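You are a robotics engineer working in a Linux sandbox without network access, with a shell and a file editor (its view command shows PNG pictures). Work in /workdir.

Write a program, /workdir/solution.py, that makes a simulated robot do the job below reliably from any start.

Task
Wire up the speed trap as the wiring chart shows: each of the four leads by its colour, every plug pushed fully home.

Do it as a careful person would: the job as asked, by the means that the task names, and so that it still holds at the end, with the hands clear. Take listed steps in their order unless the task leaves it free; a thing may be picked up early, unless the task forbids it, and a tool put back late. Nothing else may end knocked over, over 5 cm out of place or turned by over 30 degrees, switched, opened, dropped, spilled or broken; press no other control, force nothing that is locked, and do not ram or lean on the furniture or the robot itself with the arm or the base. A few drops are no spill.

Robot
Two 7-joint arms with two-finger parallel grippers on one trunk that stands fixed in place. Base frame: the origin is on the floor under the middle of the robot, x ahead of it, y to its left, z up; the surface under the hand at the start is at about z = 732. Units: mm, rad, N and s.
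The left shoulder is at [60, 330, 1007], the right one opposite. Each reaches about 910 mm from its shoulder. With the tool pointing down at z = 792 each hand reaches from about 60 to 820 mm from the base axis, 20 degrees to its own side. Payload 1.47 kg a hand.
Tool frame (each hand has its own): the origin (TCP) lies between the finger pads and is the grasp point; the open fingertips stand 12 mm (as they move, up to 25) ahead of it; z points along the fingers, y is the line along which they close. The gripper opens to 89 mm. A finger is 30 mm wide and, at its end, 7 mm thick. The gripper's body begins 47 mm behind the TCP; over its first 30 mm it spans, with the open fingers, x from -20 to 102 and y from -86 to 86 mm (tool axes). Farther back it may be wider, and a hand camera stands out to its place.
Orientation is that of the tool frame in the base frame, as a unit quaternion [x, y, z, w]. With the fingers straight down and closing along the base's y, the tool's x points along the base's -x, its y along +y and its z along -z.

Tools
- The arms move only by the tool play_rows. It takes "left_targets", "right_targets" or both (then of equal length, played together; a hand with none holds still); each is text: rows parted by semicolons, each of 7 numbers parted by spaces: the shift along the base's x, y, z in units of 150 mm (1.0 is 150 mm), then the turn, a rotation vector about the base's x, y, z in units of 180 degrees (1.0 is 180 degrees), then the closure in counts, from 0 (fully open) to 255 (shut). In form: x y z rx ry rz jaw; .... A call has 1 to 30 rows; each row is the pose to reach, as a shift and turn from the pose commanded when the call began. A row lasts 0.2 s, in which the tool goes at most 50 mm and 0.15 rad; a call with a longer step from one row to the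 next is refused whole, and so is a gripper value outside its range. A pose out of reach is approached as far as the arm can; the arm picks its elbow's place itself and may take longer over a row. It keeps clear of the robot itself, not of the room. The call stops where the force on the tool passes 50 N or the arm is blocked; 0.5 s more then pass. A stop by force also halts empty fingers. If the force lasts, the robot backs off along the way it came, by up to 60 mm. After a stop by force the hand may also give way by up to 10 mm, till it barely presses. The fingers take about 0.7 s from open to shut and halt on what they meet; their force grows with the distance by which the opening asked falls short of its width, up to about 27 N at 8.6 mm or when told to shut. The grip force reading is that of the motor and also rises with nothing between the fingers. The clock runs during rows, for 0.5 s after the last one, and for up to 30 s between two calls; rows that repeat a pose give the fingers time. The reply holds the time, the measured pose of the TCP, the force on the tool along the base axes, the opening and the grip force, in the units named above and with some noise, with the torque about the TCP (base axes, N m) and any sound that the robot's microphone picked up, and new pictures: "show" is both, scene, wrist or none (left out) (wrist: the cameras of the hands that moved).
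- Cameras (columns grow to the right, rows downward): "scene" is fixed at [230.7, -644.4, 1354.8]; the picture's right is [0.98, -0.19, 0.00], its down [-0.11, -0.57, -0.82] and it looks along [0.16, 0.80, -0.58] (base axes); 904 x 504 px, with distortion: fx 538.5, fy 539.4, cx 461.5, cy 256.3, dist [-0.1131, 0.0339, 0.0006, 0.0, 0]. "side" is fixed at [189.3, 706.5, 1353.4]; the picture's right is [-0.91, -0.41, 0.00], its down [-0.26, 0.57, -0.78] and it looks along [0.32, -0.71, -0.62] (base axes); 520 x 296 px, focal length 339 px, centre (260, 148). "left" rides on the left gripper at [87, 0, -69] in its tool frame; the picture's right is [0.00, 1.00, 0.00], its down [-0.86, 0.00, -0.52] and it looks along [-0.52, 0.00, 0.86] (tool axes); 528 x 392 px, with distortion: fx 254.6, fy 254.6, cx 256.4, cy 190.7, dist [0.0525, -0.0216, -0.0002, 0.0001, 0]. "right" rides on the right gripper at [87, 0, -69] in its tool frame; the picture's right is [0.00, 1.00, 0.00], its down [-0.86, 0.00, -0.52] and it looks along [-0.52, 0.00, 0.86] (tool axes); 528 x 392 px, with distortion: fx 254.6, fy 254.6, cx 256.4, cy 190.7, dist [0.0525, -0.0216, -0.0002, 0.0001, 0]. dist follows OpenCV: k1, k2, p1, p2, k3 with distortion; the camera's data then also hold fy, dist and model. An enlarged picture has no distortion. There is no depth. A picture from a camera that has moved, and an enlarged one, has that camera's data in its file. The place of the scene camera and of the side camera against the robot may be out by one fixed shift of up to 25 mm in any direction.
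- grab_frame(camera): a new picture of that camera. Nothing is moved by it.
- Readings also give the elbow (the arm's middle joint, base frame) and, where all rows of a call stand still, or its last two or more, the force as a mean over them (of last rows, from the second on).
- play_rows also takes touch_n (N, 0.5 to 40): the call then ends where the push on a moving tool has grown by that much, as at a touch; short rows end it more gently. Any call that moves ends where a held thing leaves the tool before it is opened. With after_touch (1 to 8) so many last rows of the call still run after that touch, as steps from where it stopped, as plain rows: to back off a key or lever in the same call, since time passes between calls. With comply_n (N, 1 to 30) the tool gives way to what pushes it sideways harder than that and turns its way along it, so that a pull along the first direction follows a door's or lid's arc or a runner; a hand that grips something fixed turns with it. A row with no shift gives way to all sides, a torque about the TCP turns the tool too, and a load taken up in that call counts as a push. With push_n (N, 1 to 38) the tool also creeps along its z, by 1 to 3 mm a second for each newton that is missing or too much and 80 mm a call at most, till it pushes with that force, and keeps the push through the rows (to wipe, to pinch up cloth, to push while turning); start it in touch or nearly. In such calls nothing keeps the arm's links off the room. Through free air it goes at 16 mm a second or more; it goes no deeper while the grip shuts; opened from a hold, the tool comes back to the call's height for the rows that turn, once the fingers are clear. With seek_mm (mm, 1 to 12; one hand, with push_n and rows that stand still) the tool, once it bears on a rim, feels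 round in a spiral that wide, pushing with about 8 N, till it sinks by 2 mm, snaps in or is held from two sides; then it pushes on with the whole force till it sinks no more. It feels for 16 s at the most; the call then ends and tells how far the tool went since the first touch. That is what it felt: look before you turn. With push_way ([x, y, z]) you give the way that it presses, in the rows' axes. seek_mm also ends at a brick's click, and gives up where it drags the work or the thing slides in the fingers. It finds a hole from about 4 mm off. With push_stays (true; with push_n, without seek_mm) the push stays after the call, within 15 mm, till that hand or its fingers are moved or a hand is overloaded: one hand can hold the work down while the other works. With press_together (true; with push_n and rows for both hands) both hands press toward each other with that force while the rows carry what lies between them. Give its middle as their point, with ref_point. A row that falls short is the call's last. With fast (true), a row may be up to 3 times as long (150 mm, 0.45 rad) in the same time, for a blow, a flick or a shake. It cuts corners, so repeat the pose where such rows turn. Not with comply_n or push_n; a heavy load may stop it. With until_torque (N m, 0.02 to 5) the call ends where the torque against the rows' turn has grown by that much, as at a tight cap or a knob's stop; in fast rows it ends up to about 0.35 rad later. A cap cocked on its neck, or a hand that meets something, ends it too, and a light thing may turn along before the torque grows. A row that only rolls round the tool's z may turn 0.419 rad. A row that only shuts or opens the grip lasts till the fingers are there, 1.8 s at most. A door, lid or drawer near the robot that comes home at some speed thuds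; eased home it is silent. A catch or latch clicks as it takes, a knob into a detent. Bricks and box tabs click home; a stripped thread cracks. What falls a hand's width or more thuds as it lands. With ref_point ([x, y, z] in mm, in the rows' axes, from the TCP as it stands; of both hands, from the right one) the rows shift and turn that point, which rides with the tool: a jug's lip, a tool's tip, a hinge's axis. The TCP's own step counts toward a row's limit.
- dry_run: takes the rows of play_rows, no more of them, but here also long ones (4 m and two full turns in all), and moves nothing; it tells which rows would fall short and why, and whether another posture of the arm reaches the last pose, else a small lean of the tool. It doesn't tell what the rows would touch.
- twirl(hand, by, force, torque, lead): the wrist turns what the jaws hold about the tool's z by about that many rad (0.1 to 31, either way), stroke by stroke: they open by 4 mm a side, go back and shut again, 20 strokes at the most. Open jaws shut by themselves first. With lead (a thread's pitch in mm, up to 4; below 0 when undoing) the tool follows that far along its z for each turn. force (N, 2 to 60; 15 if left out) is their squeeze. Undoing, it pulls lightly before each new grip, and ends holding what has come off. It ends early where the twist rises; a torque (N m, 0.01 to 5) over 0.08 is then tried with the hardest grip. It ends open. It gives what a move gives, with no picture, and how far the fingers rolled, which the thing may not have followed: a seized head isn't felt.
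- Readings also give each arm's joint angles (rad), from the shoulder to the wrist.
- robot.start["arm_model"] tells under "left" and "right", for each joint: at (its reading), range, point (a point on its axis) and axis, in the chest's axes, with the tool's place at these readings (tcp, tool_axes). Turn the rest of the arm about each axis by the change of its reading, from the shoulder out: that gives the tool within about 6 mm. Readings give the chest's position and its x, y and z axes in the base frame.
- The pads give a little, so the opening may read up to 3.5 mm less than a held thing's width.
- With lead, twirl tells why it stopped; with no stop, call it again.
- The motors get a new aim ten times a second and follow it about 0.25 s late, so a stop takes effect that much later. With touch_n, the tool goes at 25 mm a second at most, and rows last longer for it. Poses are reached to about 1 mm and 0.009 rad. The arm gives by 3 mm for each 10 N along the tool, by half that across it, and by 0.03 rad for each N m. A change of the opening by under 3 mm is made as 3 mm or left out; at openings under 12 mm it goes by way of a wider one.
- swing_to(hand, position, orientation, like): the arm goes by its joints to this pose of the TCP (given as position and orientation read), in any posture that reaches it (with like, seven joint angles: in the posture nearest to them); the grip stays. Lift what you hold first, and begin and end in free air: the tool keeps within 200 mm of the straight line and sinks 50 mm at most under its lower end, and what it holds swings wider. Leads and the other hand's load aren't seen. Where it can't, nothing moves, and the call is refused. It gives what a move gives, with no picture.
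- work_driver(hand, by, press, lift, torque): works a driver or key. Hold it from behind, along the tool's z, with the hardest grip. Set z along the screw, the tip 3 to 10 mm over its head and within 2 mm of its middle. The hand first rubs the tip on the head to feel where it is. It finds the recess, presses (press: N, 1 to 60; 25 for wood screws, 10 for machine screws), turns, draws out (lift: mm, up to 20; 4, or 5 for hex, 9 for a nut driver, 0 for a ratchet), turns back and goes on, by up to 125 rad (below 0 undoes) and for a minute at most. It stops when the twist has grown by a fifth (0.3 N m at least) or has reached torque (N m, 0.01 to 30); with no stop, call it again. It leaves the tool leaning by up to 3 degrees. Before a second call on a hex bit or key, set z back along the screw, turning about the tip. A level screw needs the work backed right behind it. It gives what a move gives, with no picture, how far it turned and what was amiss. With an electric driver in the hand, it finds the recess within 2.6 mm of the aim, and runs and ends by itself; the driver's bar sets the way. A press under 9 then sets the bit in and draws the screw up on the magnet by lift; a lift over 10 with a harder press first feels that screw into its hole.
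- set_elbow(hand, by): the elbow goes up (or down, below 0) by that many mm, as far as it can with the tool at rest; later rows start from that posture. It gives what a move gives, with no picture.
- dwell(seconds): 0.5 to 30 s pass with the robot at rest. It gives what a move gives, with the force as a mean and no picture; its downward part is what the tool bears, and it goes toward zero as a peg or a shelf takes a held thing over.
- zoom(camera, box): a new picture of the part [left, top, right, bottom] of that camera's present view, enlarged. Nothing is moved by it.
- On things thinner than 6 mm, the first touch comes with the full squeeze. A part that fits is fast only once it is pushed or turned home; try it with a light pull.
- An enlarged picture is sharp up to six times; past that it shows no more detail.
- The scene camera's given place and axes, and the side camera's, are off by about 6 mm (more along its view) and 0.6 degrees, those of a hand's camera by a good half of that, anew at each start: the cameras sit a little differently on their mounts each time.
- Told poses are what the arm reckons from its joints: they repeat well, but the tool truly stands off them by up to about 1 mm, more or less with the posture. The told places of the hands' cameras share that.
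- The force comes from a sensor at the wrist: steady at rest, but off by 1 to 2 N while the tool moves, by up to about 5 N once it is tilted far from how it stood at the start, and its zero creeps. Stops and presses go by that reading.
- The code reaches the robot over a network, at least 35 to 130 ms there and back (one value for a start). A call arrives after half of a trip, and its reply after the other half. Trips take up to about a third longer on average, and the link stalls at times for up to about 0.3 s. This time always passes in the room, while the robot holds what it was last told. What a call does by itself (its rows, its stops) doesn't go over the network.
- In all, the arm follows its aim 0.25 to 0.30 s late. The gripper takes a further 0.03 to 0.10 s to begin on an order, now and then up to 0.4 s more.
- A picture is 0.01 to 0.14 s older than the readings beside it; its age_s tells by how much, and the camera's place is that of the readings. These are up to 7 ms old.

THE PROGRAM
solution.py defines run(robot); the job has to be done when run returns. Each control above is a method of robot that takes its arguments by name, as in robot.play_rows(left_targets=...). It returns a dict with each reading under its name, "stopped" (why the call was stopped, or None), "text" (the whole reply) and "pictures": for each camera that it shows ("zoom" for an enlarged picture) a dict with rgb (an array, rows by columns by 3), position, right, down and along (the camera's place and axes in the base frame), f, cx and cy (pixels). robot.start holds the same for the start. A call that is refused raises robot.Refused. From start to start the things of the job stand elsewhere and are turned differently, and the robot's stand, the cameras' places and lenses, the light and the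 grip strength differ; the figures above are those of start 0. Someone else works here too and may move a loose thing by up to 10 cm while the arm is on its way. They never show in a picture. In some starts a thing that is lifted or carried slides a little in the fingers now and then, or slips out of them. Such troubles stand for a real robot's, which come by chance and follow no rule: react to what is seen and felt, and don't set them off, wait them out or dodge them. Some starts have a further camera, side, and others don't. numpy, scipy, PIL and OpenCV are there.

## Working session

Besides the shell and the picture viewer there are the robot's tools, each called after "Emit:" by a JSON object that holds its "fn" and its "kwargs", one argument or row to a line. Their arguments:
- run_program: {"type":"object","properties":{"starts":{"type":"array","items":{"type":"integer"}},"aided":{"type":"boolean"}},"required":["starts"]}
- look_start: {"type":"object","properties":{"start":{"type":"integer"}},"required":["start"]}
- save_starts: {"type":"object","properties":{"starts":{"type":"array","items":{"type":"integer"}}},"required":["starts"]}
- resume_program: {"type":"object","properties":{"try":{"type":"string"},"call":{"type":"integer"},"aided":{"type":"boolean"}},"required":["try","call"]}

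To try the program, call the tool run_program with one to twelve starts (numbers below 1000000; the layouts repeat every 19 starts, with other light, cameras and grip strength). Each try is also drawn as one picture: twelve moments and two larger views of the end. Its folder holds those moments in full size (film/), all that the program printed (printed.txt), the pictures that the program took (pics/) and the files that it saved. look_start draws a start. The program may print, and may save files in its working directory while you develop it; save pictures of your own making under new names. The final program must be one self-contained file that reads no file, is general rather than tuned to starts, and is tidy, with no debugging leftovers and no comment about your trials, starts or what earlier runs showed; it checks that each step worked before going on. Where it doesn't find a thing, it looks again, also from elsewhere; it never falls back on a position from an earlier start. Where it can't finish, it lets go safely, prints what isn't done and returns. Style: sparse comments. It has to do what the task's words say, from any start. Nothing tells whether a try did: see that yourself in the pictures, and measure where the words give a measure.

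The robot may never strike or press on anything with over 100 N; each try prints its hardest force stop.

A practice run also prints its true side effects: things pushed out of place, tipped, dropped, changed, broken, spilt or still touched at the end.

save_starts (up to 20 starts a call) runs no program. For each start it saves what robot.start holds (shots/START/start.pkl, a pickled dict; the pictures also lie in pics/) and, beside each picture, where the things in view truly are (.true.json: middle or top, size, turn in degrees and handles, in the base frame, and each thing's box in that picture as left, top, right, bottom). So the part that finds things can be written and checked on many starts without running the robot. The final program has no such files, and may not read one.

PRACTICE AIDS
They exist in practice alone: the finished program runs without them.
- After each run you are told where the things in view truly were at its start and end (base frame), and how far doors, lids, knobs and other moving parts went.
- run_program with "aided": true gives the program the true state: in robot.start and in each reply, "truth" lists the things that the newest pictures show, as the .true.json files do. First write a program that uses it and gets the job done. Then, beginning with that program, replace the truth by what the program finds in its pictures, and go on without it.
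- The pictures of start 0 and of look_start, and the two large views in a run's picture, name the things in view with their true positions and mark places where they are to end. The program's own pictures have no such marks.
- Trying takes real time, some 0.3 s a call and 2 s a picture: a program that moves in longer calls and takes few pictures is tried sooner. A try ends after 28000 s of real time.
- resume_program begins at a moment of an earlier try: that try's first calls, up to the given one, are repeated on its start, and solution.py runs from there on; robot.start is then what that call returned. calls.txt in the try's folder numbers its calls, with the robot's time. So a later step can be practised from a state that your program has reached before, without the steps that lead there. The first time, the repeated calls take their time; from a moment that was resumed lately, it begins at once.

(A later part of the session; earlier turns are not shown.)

View /workdir/runs/027_start637800/film.png

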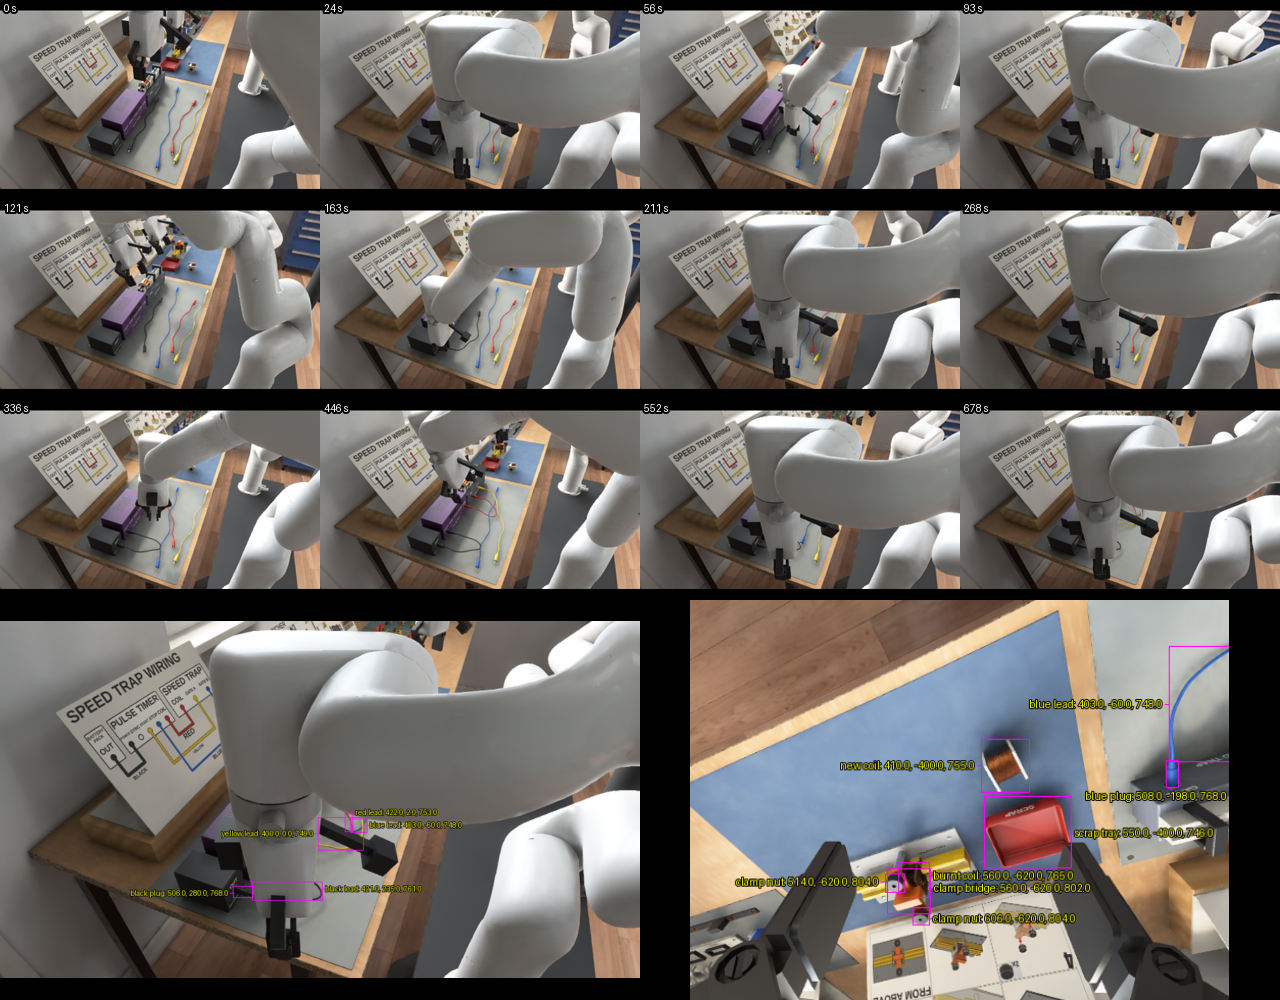

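Emit:
{"fn": "run_program", "kwargs": {
  "starts": [232211,117585,556467,378172,176944,113295,671155,863852,790397,52525,741800,493669]
}}

```text
start 232211: the program ran to its end; ended at 729 s after 445 calls; force stops 0; side effects: none; picture: runs/028_start232211/film.png
truly, at the start (base frame, mm): yellow lead middle [261.0, -46.0, 735.0]; yellow plug middle [263.0, 181.0, 738.0], turned 6.0 degrees; yellow plug middle [259.0, -275.0, 738.0], turned 18.0 degrees; blue lead middle [304.0, -170.0, 735.0]; blue plug middle [303.0, 66.0, 738.0], turned 6.0 degrees; blue plug middle [304.0, -406.0, 738.0], turned 7.0 degrees; red lead middle [416.0, -222.0, 735.0]; red plug middle [428.0, -67.0, 738.0], turned 175.0 degrees; red plug middle [405.0, -377.0, 738.0], turned 11.0 degrees; black lead middle [383.0, -36.0, 735.0]; black plug middle [369.0, 119.0, 738.0], turned 156.0 degrees; black plug middle [397.0, -191.0, 738.0], turned 54.0 degrees; new coil middle [360.0, -500.0, 755.0], turned -82.0 degrees; wiring chart middle [791.0, -50.0, 923.0], turned -89.0 degrees; scrap tray middle [500.0, -500.0, 746.0], turned -90.0 degrees
truly, at the end (base frame, mm): yellow lead middle [351.0, -99.0, 749.0]; yellow plug middle [458.0, 22.0, 768.0], turned -50.0 degrees; yellow plug middle [458.0, -218.0, 768.0], turned 100.0 degrees; blue lead middle [353.0, -161.0, 747.0]; blue plug middle [458.0, -20.0, 768.0], turned 26.0 degrees; blue plug middle [458.0, -298.0, 768.0], turned 110.0 degrees; red lead middle [372.0, -110.0, 760.0]; red plug middle [456.0, -62.0, 768.0], turned -88.0 degrees; red plug middle [456.0, -143.0, 768.0], turned 99.0 degrees; black lead middle [372.0, 147.0, 755.0]; black plug middle [456.0, 180.0, 768.0], turned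 109.0 degrees; black plug middle [456.0, 106.0, 769.0], turned -83.0 degrees; new coil middle [360.0, -500.0, 755.0], turned -82.0 degrees; scrap tray middle [500.0, -500.0, 746.0], turned -90.0 degrees; clamp bridge middle [510.0, -720.0, 802.0], turned -90.0 degrees; burnt coil middle [510.0, -720.0, 765.0], turned -90.0 degrees
All four leads are plugged in.

start 117585: the program ran to its end; ended at 701 s after 434 calls; force stops 0; side effects: none; picture: runs/028_start117585/film.png
truly, at the start (base frame, mm): yellow lead middle [232.0, 18.0, 735.0]; yellow plug middle [230.0, 246.0, 738.0], turned 7.0 degrees; yellow plug middle [234.0, -210.0, 738.0], turned 20.0 degrees; blue lead middle [400.0, -139.0, 735.0]; blue plug middle [395.0, 96.0, 738.0], turned 12.0 degrees; blue plug middle [402.0, -374.0, 738.0], turned 11.0 degrees; red lead middle [389.0, 25.0, 736.0]; red plug middle [342.0, 173.0, 738.0], turned 14.0 degrees; red plug middle [431.0, -124.0, 738.0], turned -174.0 degrees; black lead middle [358.0, 98.0, 738.0]; black plug middle [326.0, 250.0, 738.0], turned -170.0 degrees; black plug middle [362.0, -57.0, 738.0], turned 1.0 degrees; new coil middle [360.0, -450.0, 755.0], turned -82.0 degrees; scrap tray middle [500.0, -450.0, 746.0], turned -90.0 degrees; wiring chart middle [784.0, -10.0, 923.0], turned -90.0 degrees
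truly, at the end (base frame, mm): yellow lead middle [351.0, -48.0, 751.0]; yellow plug middle [458.0, 72.0, 768.0], turned 97.0 degrees; yellow plug middle [458.0, -168.0, 768.0], turned -90.0 degrees; blue lead middle [353.0, -111.0, 748.0]; blue plug middle [458.0, 30.0, 768.0], turned -92.0 degrees; blue plug middle [458.0, -248.0, 768.0], turned -87.0 degrees; red lead middle [372.0, -48.0, 754.0]; red plug middle [456.0, -12.0, 768.0], turned -91.0 degrees; red plug middle [456.0, -93.0, 768.0], turned -87.0 degrees; black lead middle [370.0, 194.0, 759.0]; black plug middle [455.0, 230.0, 768.0], turned 97.0 degrees; new coil middle [360.0, -450.0, 755.0], turned -82.0 degrees; scrap tray middle [500.0, -450.0, 746.0], turned -90.0 degrees; clamp nut middle [464.0, -670.0, 804.0], turned -90.0 degrees; clamp bridge middle [510.0, -670.0, 802.0], turned -90.0 degrees; burnt coil middle [510.0, -670.0, 765.0], turned -90.0 degrees
All four leads are plugged in.

start 556467: the program ran to its end; ended at 729 s after 431 calls; force stops 0; side effects: none; picture: runs/028_start556467/film.png
truly, at the start (base frame, mm): yellow lead middle [238.0, 73.0, 735.0]; yellow plug middle [224.0, 300.0, 738.0], turned 10.0 degrees; yellow plug middle [253.0, -155.0, 738.0], turned 23.0 degrees; blue lead middle [336.0, 24.0, 735.0]; blue plug middle [301.0, 257.0, 738.0], turned 14.0 degrees; blue plug middle [371.0, -210.0, 738.0], turned 15.0 degrees; red lead middle [389.0, -73.0, 735.0]; red plug middle [335.0, 73.0, 738.0], turned -165.0 degrees; red plug middle [442.0, -220.0, 738.0], turned 118.0 degrees; black lead middle [406.0, 64.0, 735.0]; black plug middle [385.0, 218.0, 738.0], turned 161.0 degrees; black plug middle [427.0, -90.0, 738.0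], turned 32.0 degrees; new coil middle [360.0, -400.0, 755.0], turned -82.0 degrees; scrap tray middle [500.0, -400.0, 746.0], turned -90.0 degrees; wiring chart middle [784.0, 40.0, 923.0], turned -90.0 degrees
truly, at the end (base frame, mm): yellow lead middle [351.0, 1.0, 749.0]; yellow plug middle [458.0, 122.0, 768.0], turned -83.0 degrees; yellow plug middle [458.0, -118.0, 768.0], turned -101.0 degrees; blue lead middle [353.0, -60.0, 747.0]; blue plug middle [458.0, 80.0, 768.0], turned -79.0 degrees; blue plug middle [458.0, -198.0, 768.0], turned 96.0 degrees; red lead middle [371.0, 0.0, 757.0]; red plug middle [456.0, 38.0, 768.0], turned -101.0 degrees; red plug middle [456.0, -43.0, 769.0], turned -78.0 degrees; black lead middle [372.0, 247.0, 753.0]; black plug middle [456.0, 280.0, 768.0], turned 110.0 degrees; black plug middle [456.0, 206.0, 768.0], turned -87.0 degrees; new coil middle [360.0, -400.0, 755.0], turned -82.0 degrees; clamp nut middle [464.0, -620.0, 804.0], turned -90.0 degrees; scrap tray middle [500.0, -400.0, 746.0], turned -90.0 degrees; clamp bridge middle [510.0, -620.0, 802.0], turned -90.0 degrees
Trying again: the cable is caught.
All four leads are plugged in.

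start 378172: the program ran to its end; ended at 638 s after 412 calls; force stops 0; side effects: none; picture: runs/028_start378172/film.png
truly, at the start (base frame, mm): yellow lead middle [240.0, -35.0, 735.0]; yellow plug middle [232.0, 193.0, 738.0], turned 8.0 degrees; yellow plug middle [247.0, -263.0, 738.0], turned 21.0 degrees; blue lead middle [329.0, -138.0, 735.0]; blue plug middle [290.0, 95.0, 738.0], turned 15.0 degrees; blue plug middle [369.0, -371.0, 738.0], turned 17.0 degrees; red lead middle [416.0, -131.0, 735.0]; red plug middle [431.0, 24.0, 738.0], turned 169.0 degrees; red plug middle [400.0, -286.0, 738.0], turned 95.0 degrees; black lead middle [384.0, 90.0, 735.0]; black plug middle [376.0, 246.0, 738.0], turned 156.0 degrees; black plug middle [392.0, -65.0, 738.0], turned 27.0 degrees; new coil middle [360.0, -450.0, 755.0], turned -82.0 degrees; scrap tray middle [500.0, -450.0, 746.0], turned -90.0 degrees; wiring chart middle [786.0, -5.0, 923.0], turned -90.0 degrees
truly, at the end (base frame, mm): yellow lead middle [351.0, -49.0, 751.0]; yellow plug middle [458.0, 72.0, 768.0], turned 96.0 degrees; yellow plug middle [458.0, -168.0, 768.0], turned 65.0 degrees; blue lead middle [353.0, -111.0, 747.0]; blue plug middle [458.0, 30.0, 768.0], turned -84.0 degrees; blue plug middle [458.0, -248.0, 768.0], turned 92.0 degrees; red lead middle [372.0, -58.0, 761.0]; red plug middle [456.0, -12.0, 768.0], turned -88.0 degrees; red plug middle [456.0, -93.0, 768.0], turned 93.0 degrees; black lead middle [372.0, 198.0, 754.0]; black plug middle [456.0, 230.0, 768.0], turned 104.0 degrees; black plug middle [456.0, 156.0, 768.0], turned -90.0 degrees; new coil middle [360.0, -450.0, 755.0], turned -82.0 degrees; scrap tray middle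 [500.0, -450.0, 746.0], turned -90.0 degrees; clamp nut middle [464.0, -670.0, 804.0], turned -90.0 degrees; clamp bridge middle [510.0, -670.0, 802.0], turned -90.0 degrees
All four leads are plugged in.

start 176944: the program ran to its end; ended at 949 s after 536 calls; force stops 0; side effects: none; picture: runs/028_start176944/film.png
truly, at the start (base frame, mm): yellow lead middle [342.0, -181.0, 735.0]; yellow plug middle [332.0, 46.0, 738.0], turned 13.0 degrees; yellow plug middle [352.0, -409.0, 738.0], turned 150.0 degrees; blue lead middle [505.0, -207.0, 735.0]; blue plug middle [539.0, 26.0, 738.0], turned 12.0 degrees; blue plug middle [470.0, -440.0, 738.0], turned 4.0 degrees; red lead middle [507.0, -226.0, 737.0]; red plug middle [493.0, -71.0, 738.0], turned 6.0 degrees; red plug middle [507.0, -382.0, 738.0], turned 176.0 degrees; black lead middle [509.0, -51.0, 735.0]; black plug middle [538.0, 102.0, 738.0], turned 140.0 degrees; black plug middle [480.0, -204.0, 738.0], turned 107.0 degrees
truly, at the end (base frame, mm): yellow lead middle [451.0, -149.0, 749.0]; yellow plug middle [558.0, -28.0, 768.0], turned -57.0 degrees; yellow plug middle [558.0, -268.0, 768.0], turned -122.0 degrees; blue lead middle [453.0, -211.0, 747.0]; blue plug middle [558.0, -70.0, 768.0], turned -88.0 degrees; blue plug middle [558.0, -348.0, 768.0], turned 92.0 degrees; red lead middle [473.0, -159.0, 757.0]; red plug middle [556.0, -112.0, 768.0], turned 85.0 degrees; red plug middle [556.0, -193.0, 768.0], turned 89.0 degrees; black lead middle [472.0, 95.0, 752.0]; black plug middle [556.0, 130.0, 768.0], turned -92.0 degrees; black plug middle [556.0, 56.0, 768.0], turned -88.0 degrees; new coil middle [460.0, -550.0, 755.0], turned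 -82.0 degrees; scrap tray middle [600.0, -550.0, 746.0], turned -90.0 degrees
All four leads are plugged in.

start 113295: the program ran to its end; ended at 805 s after 467 calls; force stops 0; side effects: none; picture: runs/028_start113295/film.png
truly, at the start (base frame, mm): yellow lead middle [225.0, -1.0, 735.0]; yellow plug middle [223.0, 227.0, 738.0], turned 7.0 degrees; yellow plug middle [227.0, -229.0, 738.0], turned 22.0 degrees; blue lead middle [421.0, -55.0, 735.0]; blue plug middle [444.0, 180.0, 738.0], turned 1.0 degrees; blue plug middle [405.0, -290.0, 738.0], turned -1.0 degrees; red lead middle [397.0, -153.0, 738.0]; red plug middle [459.0, -10.0, 738.0], turned 160.0 degrees; red plug middle [339.0, -297.0, 738.0], turned -22.0 degrees; black lead middle [404.0, 52.0, 736.0]; black plug middle [363.0, 202.0, 738.0], turned 12.0 degrees; black plug middle [459.0, -94.0, 738.0], turned -147.0 degrees; new coil middle [360.0, -450.0, 755.0], turned -82.0 degrees; scrap tray middle [500.0, -450.0, 746.0], turned -90.0 degrees; wiring chart middle [786.0, -12.0, 923.0], turned -88.0 degrees
truly, at the end (base frame, mm): yellow lead middle [351.0, -48.0, 751.0]; yellow plug middle [458.0, 72.0, 768.0], turned 93.0 degrees; yellow plug middle [458.0, -168.0, 768.0], turned 87.0 degrees; blue lead middle [353.0, -110.0, 747.0]; blue plug middle [458.0, 30.0, 768.0], turned 88.0 degrees; blue plug middle [458.0, -248.0, 768.0], turned -147.0 degrees; red lead middle [372.0, -55.0, 762.0]; red plug middle [456.0, -12.0, 768.0], turned 90.0 degrees; red plug middle [456.0, -93.0, 768.0], turned 91.0 degrees; black lead middle [372.0, 196.0, 752.0]; black plug middle [456.0, 230.0, 768.0], turned -88.0 degrees; black plug middle [456.0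, 156.0, 768.0], turned -88.0 degrees; new coil middle [360.0, -450.0, 755.0], turned -82.0 degrees; scrap tray middle [500.0, -450.0, 746.0], turned -90.0 degrees; clamp nut middle [464.0, -670.0, 804.0], turned -90.0 degrees; clamp bridge middle [510.0, -670.0, 802.0], turned -90.0 degrees
All four leads are plugged in.

start 671155: the program ran to its end; ended at 871 s after 540 calls; force stops 0; side effects: none; picture: runs/028_start671155/film.png
truly, at the start (base frame, mm): yellow lead middle [228.0, 80.0, 735.0]; yellow plug middle [219.0, 308.0, 738.0], turned 9.0 degrees; yellow plug middle [238.0, -148.0, 738.0], turned 21.0 degrees; blue lead middle [394.0, 5.0, 737.0]; blue plug middle [442.0, 234.0, 738.0], turned -2.0 degrees; blue plug middle [344.0, -225.0, 737.0], turned -160.0 degrees; red lead middle [387.0, 32.0, 735.0]; red plug middle [343.0, 181.0, 738.0], turned -169.0 degrees; red plug middle [432.0, -118.0, 738.0], turned 27.0 degrees; black lead middle [421.0, 161.0, 735.0]; black plug middle [397.0, 314.0, 738.0], turned 32.0 degrees; black plug middle [438.0, 6.0, 738.0], turned 169.0 degrees; wiring chart middle [793.0, 95.0, 923.0], turned -90.0 degrees
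truly, at the end (base frame, mm): yellow lead middle [350.0, 51.0, 749.0]; yellow plug middle [458.0, 172.0, 768.0], turned -39.0 degrees; yellow plug middle [458.0, -68.0, 768.0], turned -104.0 degrees; blue lead middle [354.0, -7.0, 750.0]; blue plug middle [458.0, 130.0, 768.0], turned 91.0 degrees; blue plug middle [458.0, -148.0, 768.0], turned -38.0 degrees; red lead middle [372.0, 47.0, 753.0]; red plug middle [456.0, 88.0, 768.0], turned -94.0 degrees; red plug middle [456.0, 7.0, 768.0], turned -89.0 degrees; black lead middle [373.0, 297.0, 753.0]; black plug middle [455.0, 330.0, 768.0], turned 122.0 degrees; black plug middle [456.0, 256.0, 768.0], turned -80.0 degrees; new coil middle [360.0, -350.0, 755.0], turned -82.0 degrees; clamp nut middle [464.0, -570.0, 804.0], turned -90.0 degrees; clamp bridge middle [510.0, -570.0, 802.0], turned -90.0 degrees; burnt coil middle [510.0, -570.0, 765.0], turned -90.0 degrees
Trying again: the plug didn't go home.
All four leads are plugged in.

start 863852: the program ran to its end; ended at 812 s after 488 calls; force stops 0; side effects: none; picture: runs/028_start863852/film.png
truly, at the start (base frame, mm): yellow lead middle [225.0, -1.0, 735.0]; yellow plug middle [223.0, 227.0, 738.0], turned 7.0 degrees; yellow plug middle [227.0, -229.0, 738.0], turned 22.0 degrees; blue lead middle [421.0, -55.0, 735.0]; blue plug middle [444.0, 180.0, 738.0], turned 1.0 degrees; blue plug middle [405.0, -290.0, 738.0], turned -1.0 degrees; red lead middle [397.0, -153.0, 738.0]; red plug middle [459.0, -10.0, 738.0], turned 160.0 degrees; red plug middle [339.0, -297.0, 738.0], turned -22.0 degrees; black lead middle [404.0, 52.0, 736.0]; black plug middle [363.0, 202.0, 738.0], turned 12.0 degrees; black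 plug middle [459.0, -94.0, 738.0], turned -147.0 degrees
truly, at the end (base frame, mm): yellow lead middle [351.0, -48.0, 752.0]; yellow plug middle [458.0, 72.0, 768.0], turned 89.0 degrees; yellow plug middle [458.0, -168.0, 768.0], turned 85.0 degrees; blue lead middle [353.0, -109.0, 747.0]; blue plug middle [458.0, 30.0, 768.0], turned -80.0 degrees; blue plug middle [458.0, -248.0, 768.0], turned -105.0 degrees; red lead middle [372.0, -53.0, 761.0]; red plug middle [456.0, -12.0, 769.0], turned 90.0 degrees; red plug middle [456.0, -93.0, 768.0], turned 90.0 degrees; black lead middle [373.0, 197.0, 753.0]; black plug middle [456.0, 230.0, 768.0], turned -89.0 degrees; black plug middle [455.0, 156.0, 769.0], turned -87.0 degrees; new coil middle [360.0, -450.0, 755.0], turned -82.0 degrees; scrap tray middle [500.0, -450.0, 746.0], turned -90.0 degrees; clamp nut middle [464.0, -670.0, 804.0], turned -90.0 degrees; clamp bridge middle [510.0, -670.0, 802.0], turned -90.0 degrees
All four leads are plugged in.

start 790397: the program ran to its end; ended at 934 s after 525 calls; force stops 0; side effects: none; picture: runs/028_start790397/film.png
truly, at the start (base frame, mm): yellow lead middle [342.0, -181.0, 735.0]; yellow plug middle [332.0, 46.0, 738.0], turned 13.0 degrees; yellow plug middle [352.0, -409.0, 738.0], turned 150.0 degrees; blue lead middle [505.0, -207.0, 735.0]; blue plug middle [539.0, 26.0, 738.0], turned 12.0 degrees; blue plug middle [470.0, -440.0, 738.0], turned 4.0 degrees; red lead middle [507.0, -226.0, 737.0]; red plug middle [493.0, -71.0, 738.0], turned 6.0 degrees; red plug middle [507.0, -382.0, 738.0], turned 176.0 degrees; black lead middle [509.0, -51.0, 735.0]; black plug middle [538.0, 102.0, 738.0],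 turned 140.0 degrees; black plug middle [480.0, -204.0, 738.0], turned 107.0 degrees; new coil middle [460.0, -550.0, 755.0], turned -82.0 degrees
truly, at the end (base frame, mm): yellow lead middle [451.0, -148.0, 749.0]; yellow plug middle [558.0, -28.0, 768.0], turned -87.0 degrees; yellow plug middle [558.0, -268.0, 768.0], turned -91.0 degrees; blue lead middle [453.0, -210.0, 747.0]; blue plug middle [558.0, -70.0, 768.0], turned -89.0 degrees; blue plug middle [558.0, -348.0, 768.0], turned 112.0 degrees; red lead middle [471.0, -156.0, 761.0]; red plug middle [556.0, -112.0, 768.0], turned -90.0 degrees; red plug middle [556.0, -193.0, 768.0], turned -91.0 degrees; black lead middle [474.0, 100.0, 752.0]; black plug middle [555.0, 130.0, 767.0], turned -74.0 degrees; black plug middle [556.0, 56.0, 769.0], turned -82.0 degrees; new coil middle [460.0, -550.0, 755.0], turned -82.0 degrees; scrap tray middle [600.0, -550.0, 746.0], turned -90.0 degrees
All four leads are plugged in.

start 52525: the program ran to its end; ended at 1015 s after 599 calls; force stops 1, the hardest at 50 N; side effects: none; picture: runs/028_start52525/film.png
truly, at the start (base frame, mm): yellow lead middle [364.0, -123.0, 735.0]; yellow plug middle [394.0, 99.0, 738.0], turned 176.0 degrees; yellow plug middle [331.0, -347.0, 738.0], turned -13.0 degrees; blue lead middle [365.0, -63.0, 735.0]; blue plug middle [316.0, 167.0, 738.0], turned 15.0 degrees; blue plug middle [415.0, -294.0, 738.0], turned 162.0 degrees; red lead middle [363.0, -94.0, 736.0]; red plug middle [444.0, 37.0, 738.0], turned 150.0 degrees; red plug middle [320.0, -239.0, 738.0], turned 0.0 degrees; black lead middle [413.0, 23.0, 736.0]; black plug middle [438.0, 177.0, 738.0], turned -10.0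 degrees; black plug middle [403.0, -132.0, 738.0], turned 178.0 degrees; wiring chart middle [782.0, -14.0, 923.0], turned -89.0 degrees
truly, at the end (base frame, mm): yellow lead middle [351.0, -50.0, 748.0]; yellow plug middle [458.0, 72.0, 768.0], turned -92.0 degrees; yellow plug middle [458.0, -168.0, 768.0], turned 94.0 degrees; blue lead middle [353.0, -106.0, 748.0]; blue plug middle [458.0, 30.0, 768.0], turned 90.0 degrees; blue plug middle [458.0, -248.0, 768.0], turned 104.0 degrees; red lead middle [373.0, -57.0, 754.0]; red plug middle [456.0, -12.0, 768.0], turned -90.0 degrees; red plug middle [456.0, -93.0, 768.0], turned -83.0 degrees; black lead middle [372.0, 182.0, 758.0]; black plug middle [456.0, 230.0, 768.0], turned -89.0 degrees; black plug middle [456.0, 156.0, 768.0], turned -91.0 degrees; new coil middle [360.0, -450.0, 755.0], turned -82.0 degrees; scrap tray middle [500.0, -450.0, 746.0], turned -90.0 degrees; clamp nut middle [464.0, -670.0, 804.0], turned -90.0 degrees; clamp bridge middle [510.0, -670.0, 802.0], turned -90.0 degrees
Trying again: the cable is caught.
Trying again: the plug didn't go home.
Trying again: the cable is caught.
All four leads are plugged in.

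start 741800: the program ran to its end; ended at 810 s after 472 calls; force stops 0; side effects: none; picture: runs/028_start741800/film.png
truly, at the start (base frame, mm): yellow lead middle [417.0, -201.0, 734.0]; yellow plug middle [460.0, 23.0, 738.0], turned 172.0 degrees; yellow plug middle [376.0, -426.0, 736.0], turned -5.0 degrees; blue lead middle [395.0, -182.0, 736.0]; blue plug middle [381.0, 54.0, 738.0], turned 5.0 degrees; blue plug middle [413.0, -418.0, 737.0], turned -149.0 degrees; red lead middle [406.0, -193.0, 736.0]; red plug middle [343.0, -53.0, 738.0], turned 30.0 degrees; red plug middle [445.0, -343.0, 738.0], turned -171.0 degrees; black lead middle [384.0, -10.0, 735.0]; black plug middle [333.0, 136.0, 738.0], turned 180.0 degrees; black plug middle [435.0, -158.0, 738.0], turned 12.0 degrees; new coil middle [410.0, -550.0, 755.0], turned -82.0 degrees
truly, at the end (base frame, mm): yellow lead middle [403.0, -154.0, 748.0]; yellow plug middle [508.0, -28.0, 768.0], turned 119.0 degrees; yellow plug middle [508.0, -268.0, 768.0], turned 95.0 degrees; blue lead middle [415.0, -198.0, 748.0]; blue plug middle [508.0, -70.0, 768.0], turned -90.0 degrees; blue plug middle [508.0, -348.0, 768.0], turned 110.0 degrees; red lead middle [422.0, -153.0, 752.0]; red plug middle [506.0, -112.0, 768.0], turned -91.0 degrees; red plug middle [506.0, -193.0, 768.0], turned 88.0 degrees; black lead middle [431.0, 65.0, 771.0]; black plug middle [506.0, 130.0, 768.0], turned 79.0 degrees; black plug middle [506.0, 56.0, 768.0], turned -92.0 degrees; new coil middle [410.0, -550.0, 755.0], turned -82.0 degrees; scrap tray middle [550.0, -550.0, 746.0], turned -90.0 degrees; clamp nut middle [514.0, -770.0, 804.0], turned -90.0 degrees
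All four leads are plugged in.

start 493669: the program ran to its end; ended at 688 s after 425 calls; force stops 0; side effects: none; picture: runs/028_start493669/film.png
truly, at the start (base frame, mm): yellow lead middle [414.0, 40.0, 736.0]; yellow plug middle [390.0, 266.0, 738.0], turned 5.0 degrees; yellow plug middle [434.0, -186.0, 738.0], turned -176.0 degrees; blue lead middle [333.0, 63.0, 735.0]; blue plug middle [348.0, 298.0, 738.0], turned 2.0 degrees; blue plug middle [318.0, -173.0, 738.0], turned 4.0 degrees; red lead middle [414.0, 18.0, 735.0]; red plug middle [460.0, 166.0, 738.0], turned 168.0 degrees; red plug middle [370.0, -131.0, 738.0], turned 6.0 degrees; black lead middle [482.0, 147.0, 735.0]; black plug middle [446.0, 300.0, 738.0], turned -178.0 degrees; black plug middle [492.0, -8.0, 738.0], turned 15.0 degrees; new coil middle [410.0, -400.0, 755.0], turned -82.0 degrees; scrap tray middle [550.0, -400.0, 746.0], turned -90.0 degrees
truly, at the end (base frame, mm): yellow lead middle [406.0, 9.0, 748.0]; yellow plug middle [508.0, 122.0, 768.0], turned -91.0 degrees; yellow plug middle [508.0, -118.0, 768.0], turned -92.0 degrees; blue lead middle [403.0, -59.0, 748.0]; blue plug middle [508.0, 80.0, 768.0], turned -83.0 degrees; blue plug middle [508.0, -198.0, 768.0], turned 93.0 degrees; red lead middle [423.0, 0.0, 753.0]; red plug middle [506.0, 38.0, 768.0], turned -94.0 degrees; red plug middle [506.0, -43.0, 768.0], turned -85.0 degrees; black lead middle [419.0, 247.0, 756.0]; black plug middle [505.0, 280.0, 768.0], turned 153.0 degrees; black plug middle [506.0, 206.0, 768.0], turned -81.0 degrees; new coil middle [410.0, -400.0, 755.0], turned -82.0 degrees; clamp nut middle [514.0, -620.0, 804.0], turned -90.0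 degrees; scrap tray middle [550.0, -400.0, 746.0], turned -90.0 degrees; clamp bridge middle [560.0, -620.0, 802.0], turned -90.0 degrees
All four leads are plugged in.
```

```bash
cd /workdir && for r in 027_start637800 028_start117585 028_start52525 028_start741800; do echo $r; ls runs/$r; ls runs/$r/pics | grep png | tail -8; done; head -5 runs/028_start52525/calls.txt | cut -c1-300; grep -n -i "stop\|force" runs/028_start52525/calls.txt | cut -c1-250 | head -20
```

```text
027_start637800
calls.txt
film
film.png
pics
printed.txt
solution.py
455_zoom.png
456_zoom.png
458_zoom.png
459_zoom.png
462_zoom.png
463_zoom.png
465_zoom.png
466_zoom.png
028_start117585
calls.txt
film
film.png
pics
printed.txt
solution.py
467_zoom.png
468_zoom.png
470_zoom.png
471_zoom.png
474_zoom.png
475_zoom.png
477_zoom.png
478_zoom.png
028_start52525
calls.txt
film
film.png
pics
printed.txt
solution.py
637_zoom.png
638_zoom.png
640_zoom.png
641_zoom.png
644_zoom.png
645_zoom.png
647_zoom.png
648_zoom.png
028_start741800
calls.txt
film
film.png
pics
printed.txt
solution.py
505_zoom.png
506_zoom.png
508_zoom.png
509_zoom.png
512_zoom.png
513_zoom.png
515_zoom.png
516_zoom.png
1 3.1 s play_rows
2 5.1 s play_rows
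3 5.1 s grab_frame
4 6.5 s play_rows
5 6.6 s grab_frame
```

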